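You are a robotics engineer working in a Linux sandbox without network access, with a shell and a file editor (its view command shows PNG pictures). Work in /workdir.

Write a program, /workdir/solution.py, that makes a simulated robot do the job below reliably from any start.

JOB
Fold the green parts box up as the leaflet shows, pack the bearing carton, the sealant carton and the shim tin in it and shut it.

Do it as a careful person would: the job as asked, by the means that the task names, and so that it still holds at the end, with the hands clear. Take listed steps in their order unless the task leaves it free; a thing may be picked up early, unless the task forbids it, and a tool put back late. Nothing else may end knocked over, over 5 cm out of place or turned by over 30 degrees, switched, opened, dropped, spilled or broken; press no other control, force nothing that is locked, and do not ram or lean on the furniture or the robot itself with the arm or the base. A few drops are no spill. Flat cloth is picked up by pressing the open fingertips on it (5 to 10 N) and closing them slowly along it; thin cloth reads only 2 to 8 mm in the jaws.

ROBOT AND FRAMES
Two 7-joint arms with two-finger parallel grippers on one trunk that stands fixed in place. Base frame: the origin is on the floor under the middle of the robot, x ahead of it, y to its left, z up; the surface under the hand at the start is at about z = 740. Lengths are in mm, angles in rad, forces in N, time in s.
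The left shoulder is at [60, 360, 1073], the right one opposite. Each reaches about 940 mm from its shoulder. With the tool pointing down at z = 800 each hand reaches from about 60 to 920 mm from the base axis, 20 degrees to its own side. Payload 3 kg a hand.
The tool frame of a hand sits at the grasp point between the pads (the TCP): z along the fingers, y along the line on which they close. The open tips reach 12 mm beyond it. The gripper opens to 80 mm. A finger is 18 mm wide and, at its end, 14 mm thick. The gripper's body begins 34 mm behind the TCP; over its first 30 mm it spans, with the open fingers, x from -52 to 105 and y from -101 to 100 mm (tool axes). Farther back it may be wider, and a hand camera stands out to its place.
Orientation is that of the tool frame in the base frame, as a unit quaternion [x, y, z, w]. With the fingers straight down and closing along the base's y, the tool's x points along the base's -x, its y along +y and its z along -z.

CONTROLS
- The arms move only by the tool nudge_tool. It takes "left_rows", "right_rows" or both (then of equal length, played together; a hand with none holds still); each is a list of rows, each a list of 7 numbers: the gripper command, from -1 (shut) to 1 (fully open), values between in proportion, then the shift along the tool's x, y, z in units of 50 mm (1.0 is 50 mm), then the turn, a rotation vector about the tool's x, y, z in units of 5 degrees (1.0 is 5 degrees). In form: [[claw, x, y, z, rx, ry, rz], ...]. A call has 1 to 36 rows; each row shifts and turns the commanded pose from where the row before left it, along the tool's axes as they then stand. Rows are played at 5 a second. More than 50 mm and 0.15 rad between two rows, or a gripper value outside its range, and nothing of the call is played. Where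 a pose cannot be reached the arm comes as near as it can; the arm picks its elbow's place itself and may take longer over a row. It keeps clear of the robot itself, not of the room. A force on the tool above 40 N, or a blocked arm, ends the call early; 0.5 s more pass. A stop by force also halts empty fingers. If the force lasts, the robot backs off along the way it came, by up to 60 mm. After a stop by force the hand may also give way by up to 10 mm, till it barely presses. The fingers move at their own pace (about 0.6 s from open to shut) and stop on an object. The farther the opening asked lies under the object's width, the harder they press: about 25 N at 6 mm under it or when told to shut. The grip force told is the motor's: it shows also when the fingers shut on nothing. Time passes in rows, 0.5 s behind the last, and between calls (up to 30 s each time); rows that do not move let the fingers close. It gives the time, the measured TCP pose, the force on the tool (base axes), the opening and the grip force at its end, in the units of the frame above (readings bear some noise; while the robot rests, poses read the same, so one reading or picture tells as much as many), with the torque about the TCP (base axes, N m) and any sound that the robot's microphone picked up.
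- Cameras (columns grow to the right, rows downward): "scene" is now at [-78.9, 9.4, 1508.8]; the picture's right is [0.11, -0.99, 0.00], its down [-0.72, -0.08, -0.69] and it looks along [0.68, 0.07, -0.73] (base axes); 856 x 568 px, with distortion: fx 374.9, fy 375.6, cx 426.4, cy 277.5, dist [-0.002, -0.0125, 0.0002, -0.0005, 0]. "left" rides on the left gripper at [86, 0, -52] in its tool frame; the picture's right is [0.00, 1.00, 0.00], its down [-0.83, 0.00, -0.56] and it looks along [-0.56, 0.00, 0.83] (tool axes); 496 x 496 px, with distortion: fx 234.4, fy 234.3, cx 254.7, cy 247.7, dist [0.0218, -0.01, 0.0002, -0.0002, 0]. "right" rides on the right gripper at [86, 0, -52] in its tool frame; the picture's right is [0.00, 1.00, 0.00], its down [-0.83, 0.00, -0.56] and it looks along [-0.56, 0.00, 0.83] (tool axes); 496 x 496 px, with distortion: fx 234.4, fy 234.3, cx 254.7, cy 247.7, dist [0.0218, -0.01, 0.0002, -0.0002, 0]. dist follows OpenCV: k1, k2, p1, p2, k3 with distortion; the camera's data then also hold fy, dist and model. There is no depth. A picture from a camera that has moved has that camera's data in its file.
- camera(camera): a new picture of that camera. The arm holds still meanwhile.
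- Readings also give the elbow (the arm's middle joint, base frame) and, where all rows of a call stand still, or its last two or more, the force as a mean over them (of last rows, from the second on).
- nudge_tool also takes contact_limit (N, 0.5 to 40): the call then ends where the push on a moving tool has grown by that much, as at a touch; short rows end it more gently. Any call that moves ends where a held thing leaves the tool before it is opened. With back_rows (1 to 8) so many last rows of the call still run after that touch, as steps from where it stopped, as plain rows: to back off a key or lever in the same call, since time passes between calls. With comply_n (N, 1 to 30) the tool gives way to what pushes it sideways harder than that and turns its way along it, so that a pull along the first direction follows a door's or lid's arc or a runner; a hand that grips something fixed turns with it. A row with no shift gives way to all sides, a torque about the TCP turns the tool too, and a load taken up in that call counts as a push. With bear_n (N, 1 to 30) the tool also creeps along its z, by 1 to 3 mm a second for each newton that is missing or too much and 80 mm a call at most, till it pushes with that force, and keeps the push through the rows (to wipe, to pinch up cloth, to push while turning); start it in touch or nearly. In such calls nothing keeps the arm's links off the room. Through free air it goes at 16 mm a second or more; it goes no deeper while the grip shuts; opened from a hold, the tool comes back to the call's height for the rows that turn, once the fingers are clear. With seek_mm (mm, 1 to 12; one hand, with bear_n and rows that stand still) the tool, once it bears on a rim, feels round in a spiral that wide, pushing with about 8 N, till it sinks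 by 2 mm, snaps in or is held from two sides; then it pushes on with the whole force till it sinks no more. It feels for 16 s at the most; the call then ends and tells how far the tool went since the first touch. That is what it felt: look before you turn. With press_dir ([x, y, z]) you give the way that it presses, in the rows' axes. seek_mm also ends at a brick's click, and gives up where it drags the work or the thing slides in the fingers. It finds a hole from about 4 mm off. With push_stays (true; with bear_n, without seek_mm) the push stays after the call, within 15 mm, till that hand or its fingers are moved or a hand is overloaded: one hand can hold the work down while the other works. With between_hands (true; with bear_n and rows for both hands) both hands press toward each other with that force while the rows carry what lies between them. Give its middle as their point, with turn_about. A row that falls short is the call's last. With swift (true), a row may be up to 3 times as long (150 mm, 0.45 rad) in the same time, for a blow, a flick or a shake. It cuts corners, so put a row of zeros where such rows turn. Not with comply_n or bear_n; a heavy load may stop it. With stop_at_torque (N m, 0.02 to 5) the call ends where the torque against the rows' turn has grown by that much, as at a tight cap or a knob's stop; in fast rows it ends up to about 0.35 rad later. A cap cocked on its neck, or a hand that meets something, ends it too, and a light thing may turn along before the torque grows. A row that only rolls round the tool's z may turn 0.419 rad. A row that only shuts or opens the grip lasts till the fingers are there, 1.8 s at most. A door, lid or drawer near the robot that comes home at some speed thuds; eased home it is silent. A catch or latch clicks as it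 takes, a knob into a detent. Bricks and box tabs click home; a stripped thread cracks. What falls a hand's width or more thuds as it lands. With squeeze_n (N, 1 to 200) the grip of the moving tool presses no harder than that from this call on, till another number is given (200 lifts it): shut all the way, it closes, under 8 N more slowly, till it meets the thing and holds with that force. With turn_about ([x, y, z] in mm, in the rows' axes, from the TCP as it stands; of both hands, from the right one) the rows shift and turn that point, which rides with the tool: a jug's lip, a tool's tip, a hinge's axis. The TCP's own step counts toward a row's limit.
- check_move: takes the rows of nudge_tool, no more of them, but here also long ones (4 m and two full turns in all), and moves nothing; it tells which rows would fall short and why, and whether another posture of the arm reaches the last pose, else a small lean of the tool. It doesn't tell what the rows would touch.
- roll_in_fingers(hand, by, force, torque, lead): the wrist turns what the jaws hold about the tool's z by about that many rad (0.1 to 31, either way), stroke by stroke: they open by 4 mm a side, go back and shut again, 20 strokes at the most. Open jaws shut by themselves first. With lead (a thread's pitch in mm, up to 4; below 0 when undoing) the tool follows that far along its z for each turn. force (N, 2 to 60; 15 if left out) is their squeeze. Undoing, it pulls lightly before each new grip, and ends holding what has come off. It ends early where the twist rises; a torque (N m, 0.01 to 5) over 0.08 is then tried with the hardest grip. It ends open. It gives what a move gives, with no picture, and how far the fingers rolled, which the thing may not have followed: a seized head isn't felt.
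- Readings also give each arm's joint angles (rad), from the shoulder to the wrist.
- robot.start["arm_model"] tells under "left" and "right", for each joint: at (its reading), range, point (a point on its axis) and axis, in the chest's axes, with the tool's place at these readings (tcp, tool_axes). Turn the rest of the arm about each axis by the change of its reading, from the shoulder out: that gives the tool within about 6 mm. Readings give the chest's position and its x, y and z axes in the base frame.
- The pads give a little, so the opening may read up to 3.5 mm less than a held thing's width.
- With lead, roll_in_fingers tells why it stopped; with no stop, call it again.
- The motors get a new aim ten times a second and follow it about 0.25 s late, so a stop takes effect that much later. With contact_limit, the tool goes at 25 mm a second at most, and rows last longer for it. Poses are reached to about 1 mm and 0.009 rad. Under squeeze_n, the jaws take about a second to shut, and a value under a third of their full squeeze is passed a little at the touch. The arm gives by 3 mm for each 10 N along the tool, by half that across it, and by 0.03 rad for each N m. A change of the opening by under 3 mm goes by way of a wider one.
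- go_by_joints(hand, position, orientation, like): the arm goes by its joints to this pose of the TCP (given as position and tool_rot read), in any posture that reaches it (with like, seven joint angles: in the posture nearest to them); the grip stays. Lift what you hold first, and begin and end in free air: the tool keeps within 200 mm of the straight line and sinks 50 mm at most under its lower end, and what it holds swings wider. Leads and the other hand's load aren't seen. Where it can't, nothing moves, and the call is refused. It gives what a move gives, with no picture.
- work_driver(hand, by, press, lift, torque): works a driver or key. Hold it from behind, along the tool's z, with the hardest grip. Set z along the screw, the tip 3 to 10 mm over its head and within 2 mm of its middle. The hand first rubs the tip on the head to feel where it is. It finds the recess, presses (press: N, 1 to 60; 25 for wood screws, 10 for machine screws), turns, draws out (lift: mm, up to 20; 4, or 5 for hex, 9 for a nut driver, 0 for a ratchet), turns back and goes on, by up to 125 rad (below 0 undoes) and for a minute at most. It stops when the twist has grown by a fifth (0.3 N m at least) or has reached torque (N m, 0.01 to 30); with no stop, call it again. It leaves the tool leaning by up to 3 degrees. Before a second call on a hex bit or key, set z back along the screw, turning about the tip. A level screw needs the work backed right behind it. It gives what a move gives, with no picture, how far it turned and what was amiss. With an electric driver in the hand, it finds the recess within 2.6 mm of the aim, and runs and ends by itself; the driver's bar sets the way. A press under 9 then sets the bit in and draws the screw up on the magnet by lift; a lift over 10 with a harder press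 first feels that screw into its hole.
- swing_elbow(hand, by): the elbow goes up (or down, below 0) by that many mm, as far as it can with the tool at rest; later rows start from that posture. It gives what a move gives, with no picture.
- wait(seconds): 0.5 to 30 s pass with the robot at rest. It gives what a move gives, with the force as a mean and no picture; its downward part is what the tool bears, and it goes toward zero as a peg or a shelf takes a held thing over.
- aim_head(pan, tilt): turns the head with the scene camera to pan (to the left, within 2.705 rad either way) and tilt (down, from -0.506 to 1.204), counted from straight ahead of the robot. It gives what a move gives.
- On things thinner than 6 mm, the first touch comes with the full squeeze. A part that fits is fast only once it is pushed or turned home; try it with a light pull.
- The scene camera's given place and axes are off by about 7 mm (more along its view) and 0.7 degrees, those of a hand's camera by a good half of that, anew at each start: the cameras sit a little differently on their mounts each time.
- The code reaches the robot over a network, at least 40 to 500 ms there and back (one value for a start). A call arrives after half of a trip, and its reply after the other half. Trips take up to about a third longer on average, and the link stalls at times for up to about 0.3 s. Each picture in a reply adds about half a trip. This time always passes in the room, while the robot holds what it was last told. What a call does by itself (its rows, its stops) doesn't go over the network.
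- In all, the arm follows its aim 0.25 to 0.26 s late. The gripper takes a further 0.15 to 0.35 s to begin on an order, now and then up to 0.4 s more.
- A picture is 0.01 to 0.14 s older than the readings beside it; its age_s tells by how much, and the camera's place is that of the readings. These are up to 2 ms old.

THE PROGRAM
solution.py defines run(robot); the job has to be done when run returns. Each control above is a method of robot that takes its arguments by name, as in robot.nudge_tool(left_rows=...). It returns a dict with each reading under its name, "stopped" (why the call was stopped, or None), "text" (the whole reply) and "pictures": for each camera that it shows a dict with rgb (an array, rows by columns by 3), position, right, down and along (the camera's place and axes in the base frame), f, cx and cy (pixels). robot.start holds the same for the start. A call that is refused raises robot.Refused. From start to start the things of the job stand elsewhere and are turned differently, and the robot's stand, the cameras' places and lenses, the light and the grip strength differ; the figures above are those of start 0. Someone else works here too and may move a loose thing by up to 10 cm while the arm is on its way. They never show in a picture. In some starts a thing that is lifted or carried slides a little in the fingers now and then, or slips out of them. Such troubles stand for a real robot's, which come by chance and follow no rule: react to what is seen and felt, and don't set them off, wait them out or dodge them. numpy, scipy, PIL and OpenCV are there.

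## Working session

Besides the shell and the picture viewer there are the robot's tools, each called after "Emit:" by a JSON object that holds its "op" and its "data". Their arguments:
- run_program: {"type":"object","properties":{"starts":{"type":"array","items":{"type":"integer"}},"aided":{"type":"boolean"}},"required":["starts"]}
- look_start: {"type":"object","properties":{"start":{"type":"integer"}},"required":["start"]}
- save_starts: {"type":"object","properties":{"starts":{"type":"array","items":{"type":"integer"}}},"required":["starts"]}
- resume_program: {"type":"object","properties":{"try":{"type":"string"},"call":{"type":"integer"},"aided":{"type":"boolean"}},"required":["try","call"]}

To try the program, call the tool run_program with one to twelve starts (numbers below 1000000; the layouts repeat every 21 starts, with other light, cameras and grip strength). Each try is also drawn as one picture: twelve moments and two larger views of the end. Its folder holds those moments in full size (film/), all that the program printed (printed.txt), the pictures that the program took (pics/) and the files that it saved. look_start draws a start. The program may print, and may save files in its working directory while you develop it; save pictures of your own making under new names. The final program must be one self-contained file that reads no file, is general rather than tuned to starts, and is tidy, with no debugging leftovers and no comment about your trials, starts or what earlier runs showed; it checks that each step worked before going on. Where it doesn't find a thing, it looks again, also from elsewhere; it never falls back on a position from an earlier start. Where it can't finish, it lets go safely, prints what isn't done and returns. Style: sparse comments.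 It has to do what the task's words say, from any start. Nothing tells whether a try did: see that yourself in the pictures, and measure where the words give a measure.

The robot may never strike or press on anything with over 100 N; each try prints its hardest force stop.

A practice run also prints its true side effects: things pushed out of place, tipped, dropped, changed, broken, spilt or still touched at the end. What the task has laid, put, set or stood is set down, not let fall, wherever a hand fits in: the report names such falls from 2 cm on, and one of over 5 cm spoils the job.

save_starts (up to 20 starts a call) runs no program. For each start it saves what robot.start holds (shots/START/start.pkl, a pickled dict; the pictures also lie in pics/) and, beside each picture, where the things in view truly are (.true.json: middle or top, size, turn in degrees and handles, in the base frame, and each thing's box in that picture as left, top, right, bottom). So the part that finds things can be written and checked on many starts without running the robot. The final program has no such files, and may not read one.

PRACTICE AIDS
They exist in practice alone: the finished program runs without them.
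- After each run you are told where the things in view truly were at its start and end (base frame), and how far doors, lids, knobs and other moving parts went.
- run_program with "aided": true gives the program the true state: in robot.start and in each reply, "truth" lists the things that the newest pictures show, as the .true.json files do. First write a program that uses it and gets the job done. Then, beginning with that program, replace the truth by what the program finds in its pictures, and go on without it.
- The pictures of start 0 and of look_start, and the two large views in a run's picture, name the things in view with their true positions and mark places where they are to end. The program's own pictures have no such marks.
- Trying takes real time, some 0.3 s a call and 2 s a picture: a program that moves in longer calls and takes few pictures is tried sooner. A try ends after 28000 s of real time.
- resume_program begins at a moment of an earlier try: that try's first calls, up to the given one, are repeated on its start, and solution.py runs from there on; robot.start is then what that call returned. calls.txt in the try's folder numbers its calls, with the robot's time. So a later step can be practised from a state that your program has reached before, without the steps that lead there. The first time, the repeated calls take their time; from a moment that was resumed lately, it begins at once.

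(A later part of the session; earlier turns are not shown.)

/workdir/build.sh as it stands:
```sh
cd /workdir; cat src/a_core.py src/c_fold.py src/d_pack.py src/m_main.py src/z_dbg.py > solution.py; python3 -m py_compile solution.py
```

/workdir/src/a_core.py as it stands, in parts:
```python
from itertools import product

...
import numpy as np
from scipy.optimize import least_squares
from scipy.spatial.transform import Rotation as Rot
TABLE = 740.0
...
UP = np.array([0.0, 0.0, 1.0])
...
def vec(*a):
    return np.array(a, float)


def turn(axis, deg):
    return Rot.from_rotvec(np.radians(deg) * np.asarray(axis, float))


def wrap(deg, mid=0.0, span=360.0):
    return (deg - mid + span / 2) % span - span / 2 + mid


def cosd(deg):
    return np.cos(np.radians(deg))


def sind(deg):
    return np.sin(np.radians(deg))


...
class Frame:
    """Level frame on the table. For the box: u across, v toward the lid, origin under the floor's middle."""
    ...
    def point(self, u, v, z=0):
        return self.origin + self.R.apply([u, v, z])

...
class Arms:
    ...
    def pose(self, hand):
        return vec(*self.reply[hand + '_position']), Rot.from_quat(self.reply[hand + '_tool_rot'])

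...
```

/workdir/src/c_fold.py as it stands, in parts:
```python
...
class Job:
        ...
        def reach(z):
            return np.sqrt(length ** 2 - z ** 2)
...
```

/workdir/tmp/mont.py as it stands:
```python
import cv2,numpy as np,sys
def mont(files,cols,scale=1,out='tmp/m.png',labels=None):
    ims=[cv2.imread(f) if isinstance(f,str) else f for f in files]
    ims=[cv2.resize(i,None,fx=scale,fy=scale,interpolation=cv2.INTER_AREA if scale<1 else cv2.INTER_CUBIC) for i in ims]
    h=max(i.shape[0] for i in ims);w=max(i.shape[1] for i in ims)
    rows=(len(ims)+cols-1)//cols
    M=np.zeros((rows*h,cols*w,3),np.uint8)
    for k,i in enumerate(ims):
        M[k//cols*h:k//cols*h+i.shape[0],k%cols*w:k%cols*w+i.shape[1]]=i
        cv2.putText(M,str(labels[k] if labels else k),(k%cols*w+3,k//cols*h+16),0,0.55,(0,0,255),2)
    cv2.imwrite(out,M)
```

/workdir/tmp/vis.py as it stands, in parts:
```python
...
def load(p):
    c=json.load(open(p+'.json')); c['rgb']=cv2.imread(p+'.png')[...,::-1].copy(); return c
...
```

```bash
cd /workdir; cat > src/b_see.py <<'E'


def mirrored(half):
    return half + [(-u, v) for u, v in half[::-1]]


def cut_pattern():
    """The flat blank. For each panel: its parent, a point on its crease, the way it runs from there, its outline."""
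    panels = {
        'floor': (None, (0, 0), (0, 1), mirrored([(91.5, -96.5), (91.5, 96.5)])),
        'front': ('floor', (0, -96.5), (0, -1), mirrored([(92.5, -96.5), (92.5, -149.5)])),
        'top': ('front', (0, -149.5), (0, -1), mirrored([(88.5, -149.5), (88.5, -156.2)])),
        'inner': ('top', (0, -156.2), (0, -1), mirrored([(88.5, -156.2), (88.5, -206.8), (66, -206.8), (66, -210.1), (34, -210.1), (34, -206.8)])),
        'back': ('floor', (0, 96.5), (0, 1), mirrored([(92.5, 96.5), (92.5, 149.6)])),
        'lid': ('back', (0, 149.6), (0, 1), mirrored([(87.4, 149.6), (87.4, 332.5)])),
        'flap': ('lid', (0, 332.5), (0, 1), mirrored([(82, 332.5), (70, 377)])),
    }
    for su in (-1, 1):
        panels['side', su] = ('floor', (su * 91.5, 0), (su, 0), [(su * u, v) for u, v in ((91.5, -93), (144.5, -93), (144.5, 93), (91.5, 93))])
        wing = (87.4, 156), (102.4, 161), (117.4, 178), (131.4, 206), (131.4, 308), (87.4, 325)
        panels['wing', su] = ('lid', (su * 87.4, 0), (su, 0), [(su * u, v) for u, v in wing])
        for sv in (-1, 1):
            ear = (95, 93), (143, 93), (143, 134), (133, 152), (95, 152)
            panels['ear', su, sv] = (('side', su), (0, sv * 93), (0, sv), [(su * u, sv * v) for u, v in ear])
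    return panels


class Card:
    """The blank as hinged panels. A state is x, y, yaw and then each crease's angle."""
    PANELS = cut_pattern()
    NAMES = list(PANELS)

    def __init__(self):
        self.planes, samples = [], []
        for k, (_, crease, way, outline) in enumerate(self.PANELS.values()):
            outline = np.array(outline, float)
            self.planes.append(ConvexHull(outline).equations)
            sense = np.sign(cv2.contourArea(outline.astype(np.float32), True))
            for a, b in zip(outline, np.roll(outline, -1, axis=0)):
                length = np.linalg.norm(b - a)
                along = (b - a) / length
                out = sense * vec(along[1], -along[0])
                for t in np.linspace(2.5, length - 2.5, int(length / 5)) * (length > 10):
                    p = a + t * along
                    samples += [(k, (*p, z), (*along, 0), (*out, 0), (0, 0, z - 1.5), not self.covers(p + 0.5 * out)) for z in (0, 3)] if length > 10 else []
        self.panel, self.point, self.along, self.out, self.face, self.cut = map(np.array, zip(*samples))

    def covers(self, p):
        return any(cv2.pointPolygonTest(np.float32(outline), tuple(p), False) > 0 for *_, outline in self.PANELS.values())

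    def place(self, state):
        Rs, ts = [turn(UP, state[2]).as_matrix()], [vec(*state[:2], TABLE)]
        for (parent, crease, way, _), angle in zip(list(self.PANELS.values())[1:], state[3:]):
            k, R, pivot = self.NAMES.index(parent), turn((way[1], -way[0], 0), angle).as_matrix(), vec(*crease, 1.5)
            Rs.append(Rs[k] @ R)
            ts.append(ts[k] + Rs[k] @ (pivot - R @ pivot))
        return np.array(Rs), np.array(ts)

    def points(self, state, pick, offset=0):
        Rs, ts = self.place(state)
        return np.einsum('nij,nj->ni', Rs[self.panel[pick]], self.point[pick] + offset) + ts[self.panel[pick]]

    def visible(self, state, view, pick):
        """Those of the picked rim points that lie on a face turned to the camera, with nothing of the box before them."""
        Rs, ts = self.place(state)
        eyes = np.einsum('kji,kj->ki', Rs, view.position - ts)
        sight = eyes[self.panel[pick]] - self.point[pick]
        pick = pick[(sight * self.face[pick]).sum(axis=1) > 0.1 * np.linalg.norm(sight, axis=1)]
        P = self.points(state, pick)
        clear = view.shows(P)
        for k, (R, t, eye, planes) in enumerate(zip(Rs, ts, eyes, self.planes)):
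            Q = (P - t) @ R
            share = (1.5 - Q[:, 2]) / (eye[2] - Q[:, 2] + 1e-9)
            hit = Q[:, :2] + share[:, None] * (eye[:2] - Q[:, :2])
            clear &= (self.panel[pick] == k) | (share < 0.002) | (share > 1) | ((hit @ planes[:, :2].T + planes[:, 2]).max(axis=1) > 2)
        return pick[clear]


class View:
    def __init__(self, camera, picture, mount):
        self.camera, self.picture, self.mount = camera, picture, mount
        self.position = vec(*picture['position'])
        self.axes = np.array([picture[k] for k in ('right', 'down', 'along')], float)
        self.rgb = cv2.GaussianBlur(np.float32(picture['rgb']), (0, 0), 0.7)
        r, g, b = cv2.split(self.rgb)
        self.green = np.clip(np.minimum((g - r) / (g + r + 12), 0.1 + 2 * (g - b) / (g + b + 12)) / 0.2, 0, 1)

    def rays(self, P):
        c = Rot.from_rotvec(np.radians(self.mount[3:])).apply((P - self.position) @ self.axes.T - self.mount[:3])
        return np.clip(c[:, :2] / np.maximum(c[:, 2:], 1e-3), -2, 2)

    def pixels(self, P):
        pic, (x, y) = self.picture, self.rays(P).T
        k1, k2, p1, p2, k3 = pic.get('dist', (0,) * 5)
        r = x * x + y * y
        s = 1 + r * (k1 + r * (k2 + r * k3))
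        return np.stack([pic['f'] * (x * s + 2 * p1 * x * y + p2 * (r + 2 * x * x)) + pic['cx'],
                         pic.get('fy', pic['f']) * (y * s + p1 * (r + 2 * y * y) + 2 * p2 * x * y) + pic['cy']], axis=1)

    def shows(self, P):
        """Within the picture and, for a hand's camera, not behind the open fingers."""
        (x, y), q = self.rays(P).T, self.pixels(P)
        inside = (q > 4).all(axis=1) & (q < vec(*self.green.shape[::-1]) - 5).all(axis=1) & (np.hypot(x, y) < 1.5)
        return inside & ((self.camera == 'scene') | (y < 0.24) | ((np.abs(x) < 0.25 + 0.3 * y) & (y < 0.88)))

    def sample(self, image, q):
        return map_coordinates(image, [q[..., 1], q[..., 0]], order=1, mode='nearest')

    def border(self, q, normal, window):
        """How far along each normal the green ends (pixels); nan where it doesn't within the window."""
        steps = np.arange(-window - 2, window + 2.1, 0.5)
        line = q[:, None] + steps[:, None] * normal[:, None]
        green, tint = self.sample(self.green, line), self.sample(self.rgb[..., 1] - self.rgb[..., 0], line)
        drop = (tint[:, :-2] - tint[:, 2:])[:, 3:-3]
        ends = (green[:, :-8] > 0.6) & (np.minimum(green[:, 6:-2], green[:, 8:]) < 0.4)
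        ends &= (drop >= np.roll(drop, 1, axis=1)) & (drop >= np.roll(drop, -1, axis=1)) & (drop > 1.5)
        ends[:, [0, -1]] = False
        i, rows = np.argmin(np.where(ends, np.abs(steps[4:-4]), np.inf), axis=1), np.arange(len(q))
        a, b, c = drop[rows, i - 1], drop[rows, i], drop[rows, (i + 1) % drop.shape[1]]
        return np.where(ends[rows, i], steps[4:-4][i] + 0.25 * (a - c) / np.minimum(a - 2 * b + c, -1e-6), np.nan)


class BoxFinder:
    """Fits the hinged panels to the rims of the green in the pictures."""

    def __init__(self):
        self.card = Card()
        self.state = np.zeros(2 + len(Card.NAMES))
        self.support = {}

    def index(self, name):
        return 2 + Card.NAMES.index(name)

    def match(self, state, view, window, pick=None):
        card = self.card
        pick = card.visible(state, view, np.flatnonzero(card.cut) if pick is None else pick)
        q = view.pixels(card.points(state, pick))
        along = view.pixels(card.points(state, pick, card.along[pick])) - q
        normal = np.stack([along[:, 1], -along[:, 0]], axis=1) / np.linalg.norm(along, axis=1, keepdims=True)
        normal *= np.sign(((view.pixels(card.points(state, pick, card.out[pick])) - q) * normal).sum(axis=1, keepdims=True))
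        return pick, q, normal, view.border(q, normal, window)

    def search(self, views, reach, step, spin, turn_step):
        """Try a grid of places and turns for the one with green just inside the rims and none just outside."""
        card, state = self.card, self.state
        centre = Frame(*state[:3]).point(0, 85)
        shifts = np.array([(x, y, 0) for x, y in product(np.arange(-reach, reach + 1, step), repeat=2)], float)
        spins = np.arange(-spin, spin + 0.1, turn_step)
        score = np.zeros((len(spins), len(shifts)))
        for view in views:
            pick = np.flatnonzero(card.cut & (card.face[:, 2] > 0))[::3]
            for sign, (i, angle) in product((1, -1), enumerate(spins)):
                P = turn(UP, angle).apply(card.points(state, pick, -sign * (step * 0.7 + 2) * card.out[pick]) - centre) + centre
                q = view.pixels((P + shifts[:, None]).reshape(-1, 3))
                score[i] += sign * view.sample(view.green, q).reshape(len(shifts), -1).sum(axis=1)
        i, j = np.unravel_index(score.argmax(), score.shape)
        state[:2] = (centre + shifts[j] + turn(UP, spins[i]).apply(Frame(*state[:3]).origin - centre))[:2]
        state[2] += spins[i]

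    def swing(self, views, name, angles):
        """Set a crease to that of the angles at which most of the rim beyond it is seen."""
        card, k = self.card, self.index(name)
        state = self.state.copy()
        state[k] += 10
        rim = np.flatnonzero(card.cut)
        rim = rim[np.linalg.norm(card.points(state, rim) - card.points(self.state, rim), axis=1) > 1.5]
        scores = []
        for state[k] in angles:
            scores.append(sum(np.nansum(1 - (self.match(state, v, 3, rim)[3] / 3.5) ** 2) for v in views))
        self.state[k] = angles[int(np.argmax(scores))]

    def refine(self, views, windows=(8, 5, 3, 2), slack=4, mounts=()):
        """Least squares on the state, and on the cameras' mounts if these are given."""
        n = len(self.state)
        x = np.concatenate([self.state, *mounts])
        prior = np.concatenate([self.state, np.zeros(len(x) - n)])
        spread = np.array([50, 50, 20] + [slack] * (n - 3) + [3, 3, 3, 0.4, 0.4, 0.4] * len(mounts))
        for window in windows:
            matches = []
            for view in views:
                pick, q, normal, off = self.match(x[:n], view, window)
                ok = np.isfinite(off)
                matches.append((view, pick[ok], q[ok] + off[ok, None] * normal[ok], normal[ok]))

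            def errors(x):
                for mount, values in zip(mounts, x[n:].reshape(-1, 6)):
                    mount[:] = values
                P = self.card.points(x[:n], slice(None))
                return np.concatenate([((v.pixels(P[pick]) - q) * normal).sum(axis=1) for v, pick, q, normal in matches] + [(x - prior) / spread])
            x = least_squares(errors, x, loss='cauchy', f_scale=window / 4, x_scale=spread, max_nfev=6).x
            errors(x)
        self.state = x[:n]
        found = [self.match(self.state, view, 2) for view in views]
        panel, seen = np.concatenate([self.card.panel[f[0]] for f in found]), np.concatenate([np.abs(f[3]) < 1.3 for f in found])
        self.support = {name: (int(seen[panel == k].sum()), int((panel == k).sum())) for k, name in enumerate(Card.NAMES)}
        return seen.mean() if len(seen) > 40 else 0
E
sed -i 's/^from scipy.optimize import least_squares/from scipy.ndimage import map_coordinates\nfrom scipy.optimize import least_squares\nfrom scipy.spatial import ConvexHull/' src/a_core.py
cat > tmp/lib.py <<'E'
import json,glob,sys,time,pickle
sys.path.insert(0,'/workdir/tmp')
from mont import mont
exec(''.join(open('/workdir/src/'+f).read() for f in ('a_core.py','b_see.py')))
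np.set_printoptions(precision=1,suppress=True,linewidth=200)
def pic(p):
    p=p.replace('.png',''); c=json.load(open(p+'.json')); c['rgb']=cv2.imread(p+'.png')[...,::-1].copy(); return c
def view(p,mounts=None):
    cam=p.replace('.png','').split('_')[-1]
    return View(cam,pic(p),mounts[cam] if mounts else np.zeros(6))
def truth(i):
    T={}
    for f in glob.glob(f'/workdir/shots/{i}/pics/*.true.json'):
        d=json.load(open(f)); d=d if isinstance(d,list) else d.get('things',d)
        for t in d: T[t['name']]=t
    return T
def draw(F,v,s=2,win=2):
    im=cv2.resize(v.picture['rgb'][...,::-1],None,fx=s,fy=s,interpolation=cv2.INTER_CUBIC)
    pick,q,n,off=F.match(F.state,v,win)
    for a,o in zip(q,off):
        cv2.circle(im,tuple(int(x) for x in (a+0.5)*s*16),22,(0,0,255) if not abs(o)<1.3 else (255,0,255) if abs(o)>0.6 else (0,255,255),-1,cv2.LINE_AA,4)
    return im
E
cat > tmp/t1.py <<'E'
from lib import *
for i in range(20):
    t=time.time()
    vs=[view(p) for p in sorted(glob.glob(f'shots/{i}/pics/*.png')) if 'true' not in p]
    F=BoxFinder(); F.state[:3]=700,200,0
    F.search(vs,240,20,42,6); a=F.state[:3].copy()
    F.search(vs,18,6,6,2)
    hv=[v for v in vs if v.camera!='scene']
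    q=F.refine(hv,slack=0.01)
    T=truth(i)['green parts box']
    print(i,a-[*T['centre'][:2],T['yaw']],F.state[:3]-[*T['centre'][:2],T['yaw']],'%.2f %.1fs'%(q,time.time()-t))
    if i==0: mont([draw(F,v) for v in hv],2,0.8)
E
PYTHONPATH=tmp python3 tmp/t1.py
```

```text
Traceback (most recent call last):
  File "/workdir/tmp/t1.py", line 1, in <module>
    from lib import *
  File "/workdir/tmp/lib.py", line 3, in <module>
    from mont import mont
  File "/workdir/tmp/mont.py", line 1, in <module>
    import cv2,numpy as np,sys
ModuleNotFoundError: No module named 'cv2'
```

```bash
cd /workdir; python3 tmp/t1.py
```

```text
0 [-9.3  1.2 -2. ] [-3.3 -2.3  0.4] 0.67 3.4s
1 [ 0.7  0.2 -3. ] [-1.6  0.2 -0.5] 0.66 3.7s
2 [ 6.9 -2.5  2. ] [ 1.6 -0.3  0.5] 0.75 3.4s
3 [-13.  -1.   1.] [-0.9 -2.   0.5] 0.68 3.6s
4 [13.1 -0.5  2. ] [2.7 1.8 0.8] 0.51 3.9s
5 [ 2.3 11.2 -1. ] [3.2 6.9 0.1] 0.33 3.8s
6 [ 1.9 12.5  0. ] [-1.5  3.9  0.6] 0.61 3.9s
7 [-3.3 -7.8  0. ] [ 4.5 -5.1 -0.3] 0.68 4.0s
8 [ 4.3 12.2 -2. ] [-1.   0.8  0.9] 0.38 4.0s
9 [11.9 -2.5 -4. ] [ -0.9 -10.5   0.7] 0.66 3.3s
10 [-5.  1.  2.] [ 4.9 -4.7  0.5] 0.59 3.6s
11 [-2.1  7.5 -1. ] [ 0.6 -2.   0.2] 0.71 3.6s
12 [ 4.1 -2.5 -1. ] [-2.8 -1.7  0.6] 0.46 3.9s
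13 [-2.3  4.9 -1. ] [ 0.8 -1.4  0.4] 0.62 4.0s
14 [-8.9  0.5  1. ] [-1.2 -3.1 -0.1] 0.50 3.6s
15 [1. 4. 2.] [3.1 1.1 0.6] 0.61 3.4s
16 [ 5.7 -6.1 -3. ] [-0.6 -1.6 -0.4] 0.71 3.6s
17 [-1.  7.  0.] [0.4 1.7 0. ] 0.68 3.8s
18 [-2.  4.  1.] [2.2 2.5 0.9] 0.34 3.7s
19 [ 4.6 -8.7  1. ] [  3.6 -11.8  -0.3] 0.32 3.4s
```

View /workdir/tmp/m.png

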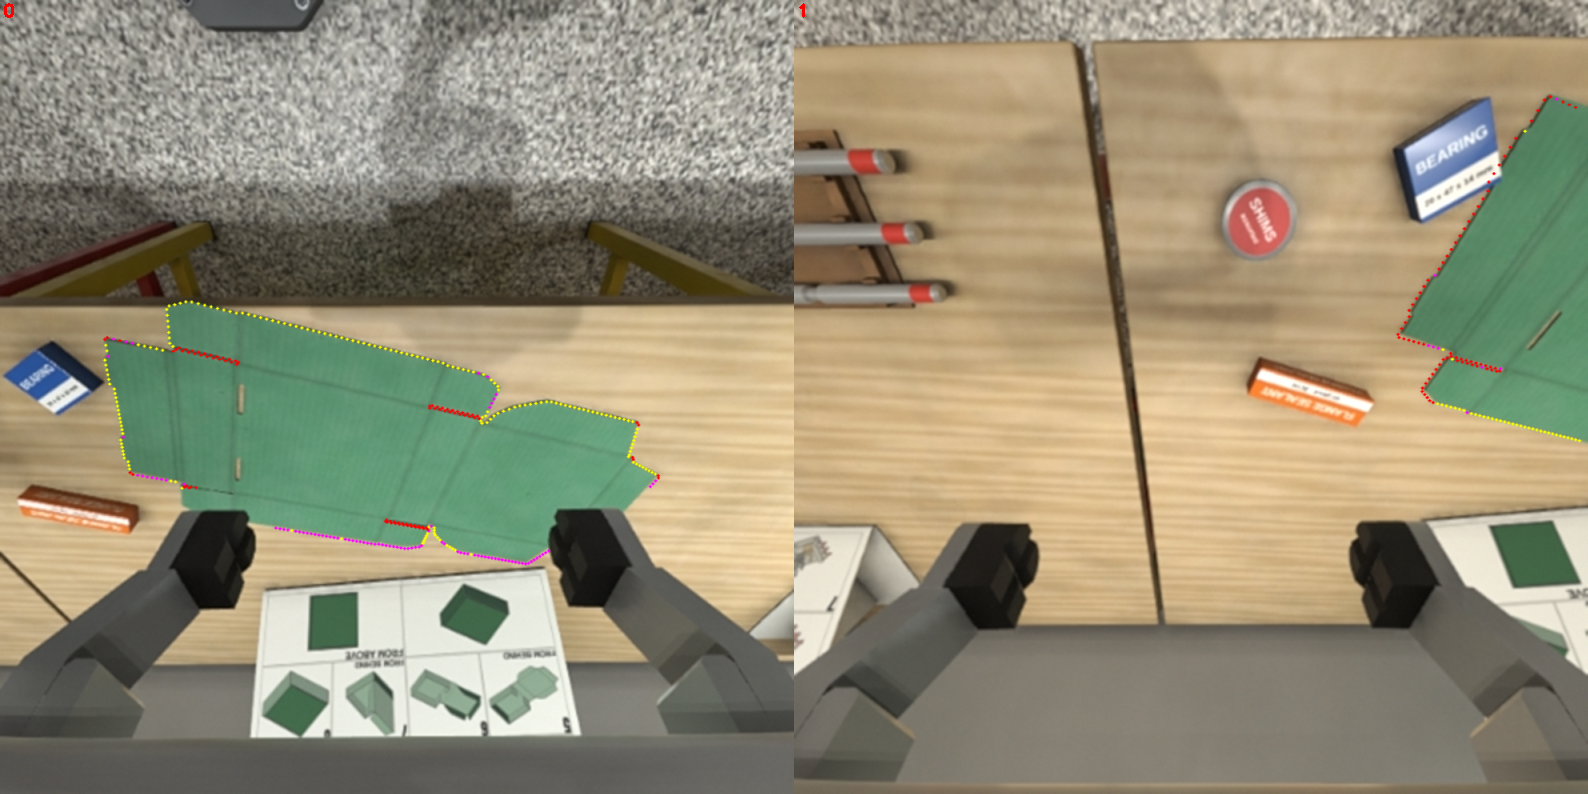

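```bash
cd /workdir; cat > tmp/t2.py <<'E'
from lib import *
M={c:np.zeros(6) for c in('left','right','scene')}
p='runs/034_start10/pics/'
vs=[view(p+x,M) for x in('000_left','000_right','003_right','010_right','024_right','000_scene')]
F=BoxFinder(); F.state[:3]=645,199,-2
t=time.time()
print(F.refine(vs,(12,8,5,3,2,2),0.01,list(M.values())),F.state[:3],time.time()-t)
np.set_printoptions(precision=2); print(M)
mont([draw(F,v,1.5) for v in vs[:5]],3,0.7)
# residual by edge in mm
E
python3 tmp/t2.py; ls runs/00[2-9]*/pics | grep -c left.png
```

```text
0.7224168126094571 [646.2 200.5  -2.2] 2.848151206970215
{'left': array([ 2.82, -2.73,  0.9 , -0.12, -0.14, -0.58]), 'right': array([ 0.57,  4.37, -0.96,  0.17, -0.28, -0.11]), 'scene': array([-0.97,  0.24, -8.63, -0.67,  0.71, -0.76])}
0ls: cannot access 'runs/00[2-9]*/pics': No such file or directory
```

View /workdir/tmp/m.png

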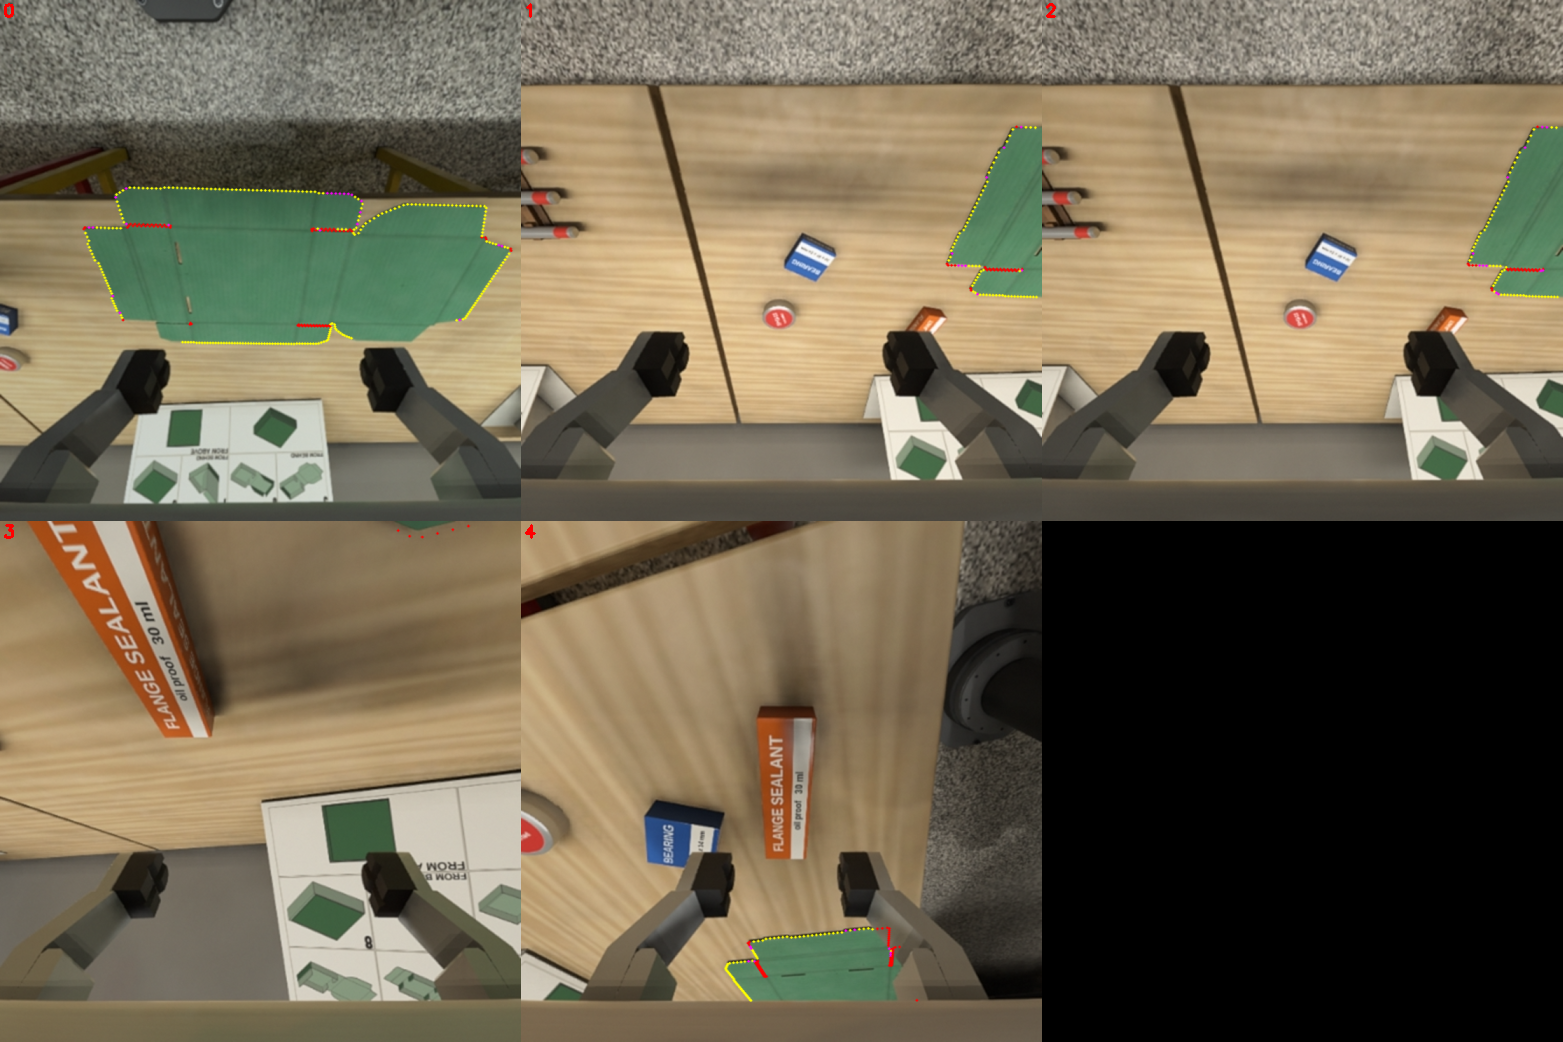

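```bash
cd /workdir; python3 - <<'E'
s=open('src/b_see.py').read()
s=s.replace("""    def rays(self, P):""","""    @cached_property
    def colours(self):
        \"\"\"Soft masks by hue, measured against the bench's wood so that light and colour cast drop out.\"\"\"
        r, g, b = cv2.split(np.log(self.rgb + 8))
        warm, yellow = r - g, g - b
        wood = (warm > 0.02) & (warm < 0.45) & (yellow > 0.15) & (yellow < 0.7)
        warm0, yellow0, light0 = [np.median(c[wood]) for c in (warm, yellow, g)] if wood.mean() > 0.02 else (0.15, 0.33, 5)
        warm, yellow, light = warm - warm0, yellow - yellow0, g - light0

        def over(*terms):
            return np.clip(0.5 + 6 * np.minimum.reduce(terms), 0, 1)
        return {'orange': over(warm - 0.25, yellow - 0.02), 'red': over(warm - 0.25, -yellow - 0.05),
                'blue': over(-warm - 0.25, -yellow - 0.45), 'white': over(-yellow - 0.45 * yellow0, 0.3 - np.abs(warm + warm0), light + 0.5),
                'wood': over(0.2 - np.abs(warm), yellow + 0.45 * yellow0, 0.35 - yellow, light + 1.1)}

    def rays(self, P):""",1)
s+='''

THINGS = {'sealant carton': ((115, 32, 21), 'orange'), 'bearing carton': ((52, 52, 19), 'blue'), 'shim tin': ((53, 53, 19), 'red')}
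BENCH = np.stack(np.meshgrid(np.arange(440, 1100, 4.0), np.arange(-520, 760, 4.0), [TABLE], indexing='ij'), axis=-1)[:, :, 0]


def from_above(view, image, height=0):
    """The image laid onto a level plane over the bench; nan where the view doesn't reach."""
    P = BENCH.reshape(-1, 3) + height * UP
    return np.where(view.shows(P), view.sample(image, view.pixels(P)), np.nan).reshape(BENCH.shape[:2])


def outline(name, margin, n=28):
    """Points round a thing's top; for the tin, round its label."""
    ring = np.stack([cosd(np.arange(n) * 360 / n), sind(np.arange(n) * 360 / n)], axis=1)
    if name == 'shim tin':
        return ring * (22 + margin)
    return ring / np.abs(ring).max(axis=1, keepdims=True) * (vec(*THINGS[name][0][:2]) / 2 + margin)


def likeness(view, name, poses, floor, margin):
    """How well the thing's colours fill its top and end at its rim, for each (x, y, yaw); 1 at best."""
    (_, _, height), colour = THINGS[name]
    own = view.colours[colour]
    body = own if name == 'shim tin' else np.maximum(own, view.colours['white'])
    c, s = cosd(poses[:, 2:]), sind(poses[:, 2:])

    def read(image, points, z):
        x, y = poses[:, :1] + c * points[:, 0] - s * points[:, 1], poses[:, 1:2] + s * points[:, 0] + c * points[:, 1]
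        P = np.stack([x, y, np.full_like(x, TABLE + floor + z)], axis=-1).reshape(-1, 3)
        return np.where(view.shows(P), view.sample(image, view.pixels(P)), 0.4 * (image is body)).reshape(x.shape)
    inner, outer = outline(name, -margin), outline(name, margin)
    beyond = np.minimum(read(body, outer, 0), read(body, outer, height))
    tint = read(own, np.concatenate([inner * 0.5, inner * 0.85]), height).mean(axis=1)
    return (read(body, inner, height).mean(axis=1) - beyond.mean(axis=1)) * np.minimum(tint / 0.25, 1)


def find_thing(view, name, floor=0):
    """(likeness, x, y, yaw) of the best match for the thing in this view."""
    (length, width, height), colour = THINGS[name]
    mask = cv2.morphologyEx(np.uint8(from_above(view, view.colours[colour], floor + height) > 0.5), cv2.MORPH_CLOSE, np.ones((3, 3)))
    _, _, stats, centres = cv2.connectedComponentsWithStats(mask)
    yaws = [0] if name == 'shim tin' else np.arange(0, 90 if length == width else 180, 9)
    found = [(0, 0, 0, 0)]
    for area, centre in zip(stats[1:, 4] * 16, centres[1:]):
        if 0.15 < area / (length * width) < 3:
            x, y = BENCH[0, 0, :2] + 4 * centre[::-1]
            poses = np.array(list(product(x + np.arange(-24, 25, 4), y + np.arange(-24, 25, 4), yaws)))
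            best = poses[likeness(view, name, poses, floor, 4).argmax()]
            poses = best + np.array(list(product(np.arange(-4, 5), np.arange(-4, 5), np.arange(-7.5, 8, 1.5) * (len(yaws) > 1))))
            fine, wide = likeness(view, name, poses, floor, 2), likeness(view, name, poses, floor, 3.5)
            found.append((wide.max(), *np.average(poses, axis=0, weights=np.exp(40 * (fine + wide - (fine + wide).max())))))
    return max(found)
'''
open('src/b_see.py','w').write(s)
s=open('src/a_core.py').read()
s=s.replace("from itertools import product","from functools import cached_property\nfrom itertools import product")
open('src/a_core.py','w').write(s)
E
cat > tmp/t3.py <<'E'
from lib import *
maps=[]
for i in range(20):
    t=time.time(); T=truth(i); out=[]
    vs=[view(p) for p in sorted(glob.glob(f'shots/{i}/pics/*.png'))]
    for v in vs[1:]:
        for n in THINGS:
            r=find_thing(v,n); span={'s':180,'b':90}[n[0]]
            e=np.array(r[1:])-[*T[n]['centre'][:2],T[n]['yaw']]; e[2]=wrap(e[2],0,span)*(n!='shim tin')
            out.append('%.2f(%3.0f %3.0f %2.0f)'%(r[0],*e))
    print(i,*out,'%.1f'%(time.time()-t))
    free=np.nanmax([np.nan_to_num(from_above(v,v.colours['wood'])) for v in vs],axis=0)
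    maps.append(cv2.cvtColor(np.uint8(free[::-1,::-1]*255),cv2.COLOR_GRAY2BGR))
mont(maps,4,1.2)
E
python3 tmp/t3.py
```

```text
0 0.96(  2   2 -0) 1.00( -3   3  1) 1.00( -2  -1 -0) 0.65(-20   2 -2) 0.79(  3  -2  6) 0.98(  1  -3 -0) 2.1
1 0.86( -2  -1 -0) 0.77(  0  -5  6) 0.75( -0   0  0) 0.81( -7   0 -0) 0.66( -1   2  1) 0.99( -5   1  0) 2.6
2 0.96( -1   0  1) 0.95(  6  -1  1) 0.99(  9  -5  0) 0.80(-25 -11 -0) 0.77( -7 -14  2) 0.44(-12 -15  0) 1.5
3 0.91( -6  -8 -0) 0.99( -1  -8  0) 0.93( -6  -6  0) 0.70(-22   3 -1) 0.84(-10   0 -2) 0.62(-19   1  0) 1.8
4 0.69(-11  -4 -11) 0.99( -0   4 -1) 0.99( -1   0  0) 0.48( -7  13 -0) 0.74( 12  12 -3) 0.82( 10  11  0) 1.9
5 0.94( -5  -3 -0) 0.99(  0  -4  2) 0.97( -4  -3 -0) 0.77(  1   9  1) 0.88(  7   7  3) 0.87( 10   9 -0) 2.1
6 0.62(-11   2  1) 0.95( -3   6  2) 1.00( -3   4 -0) 0.70(-15  13  1) 0.66(  5  11 -6) 0.99(  1  10 -0) 2.1
7 0.91( -4  -1 -1) 0.84(  1  -5 -0) 1.00(  2  -3 -0) 0.75( -3  -9  0) 0.80(  9  -8 -2) 0.96(  3  -8 -0) 2.0
8 0.90( -8   2 -0) 0.98( -2   4 -0) 1.00( -0   2  0) 0.78(  3  19 -1) 0.91(  7  20 -2) 0.99(  8  18  0) 2.0
9 0.96(  0  -7 -1) 0.96( -5  -7  2) 1.00( -3  -6 -0) 0.86( 22  -0  1) 0.60( 27  -2 -1) 0.99( 25   0 -0) 2.0
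10 0.40(-47 -36 -53) 0.98( -3  -3  1) 1.00( -6  -2 -0) 0.36(-56  -5  3) 0.88( -7 -10  0) 0.92(-10  -9 -0) 2.1
11 0.97( -0  -2  0) 0.98(  1  -6 -2) 1.00(  3  -5  0) 0.84( -0  11 -1) 0.67( -1  17 -3) 0.98(  4  10  0) 2.0
12 0.91(  6   3 -0) 0.87(  5   6  1) 1.00(  7   7 -0) 0.75( 19   1 -0) 0.79( 22  -0  7) 0.98( 20   3 -0) 1.9
13 0.87(-11  -2  1) 0.85( -3  -0  3) 1.00( -4  -2 -0) 0.81( 13  -4  1) 0.75( 22  -4  1) 0.98( 16  -4 -0) 1.9
14 0.92( -2  -4  0) 0.95( -1  -5  4) 1.00( -3  -5 -0) 0.78( -4   2  0) 0.94( -4   3  1) 0.50( -6   5 -0) 2.0
15 0.69( -5  -6 -8) 0.96(  5   1 -1) 1.00(  1   1 -0) 0.68(-15   0  1) 0.78(  6  -5 -1) 0.99(  6  -5 -0) 1.9
16 0.88( -3  -2 -0) 0.90(  2   1 -2) 0.98(  0  -0 -0) 0.87( -2  -9  1) 0.65(  6  -7 -6) 0.92(  5  -6 -0) 1.6
17 0.88(  1  -1  0) 0.86(  5   1  1) 1.00(  3  -0  0) 0.74(-14   6 -1) 0.67( -4   8 -1) 0.97( -7   5  0) 2.1
18 0.87( -4  -2  1) 0.91( -9  -1  1) 0.99( -8  -3  0) 0.85(  7   2  1) 0.69( -8   4  6) 0.98( 12   2  0) 2.0
19 0.84(  1   0 -0) 0.99(  3   1 -1) 0.00(-775  49  0) 0.65( 13  -6 -3) 0.78( 27  -7 -3) 0.96( 28  -8  0) 1.8
```

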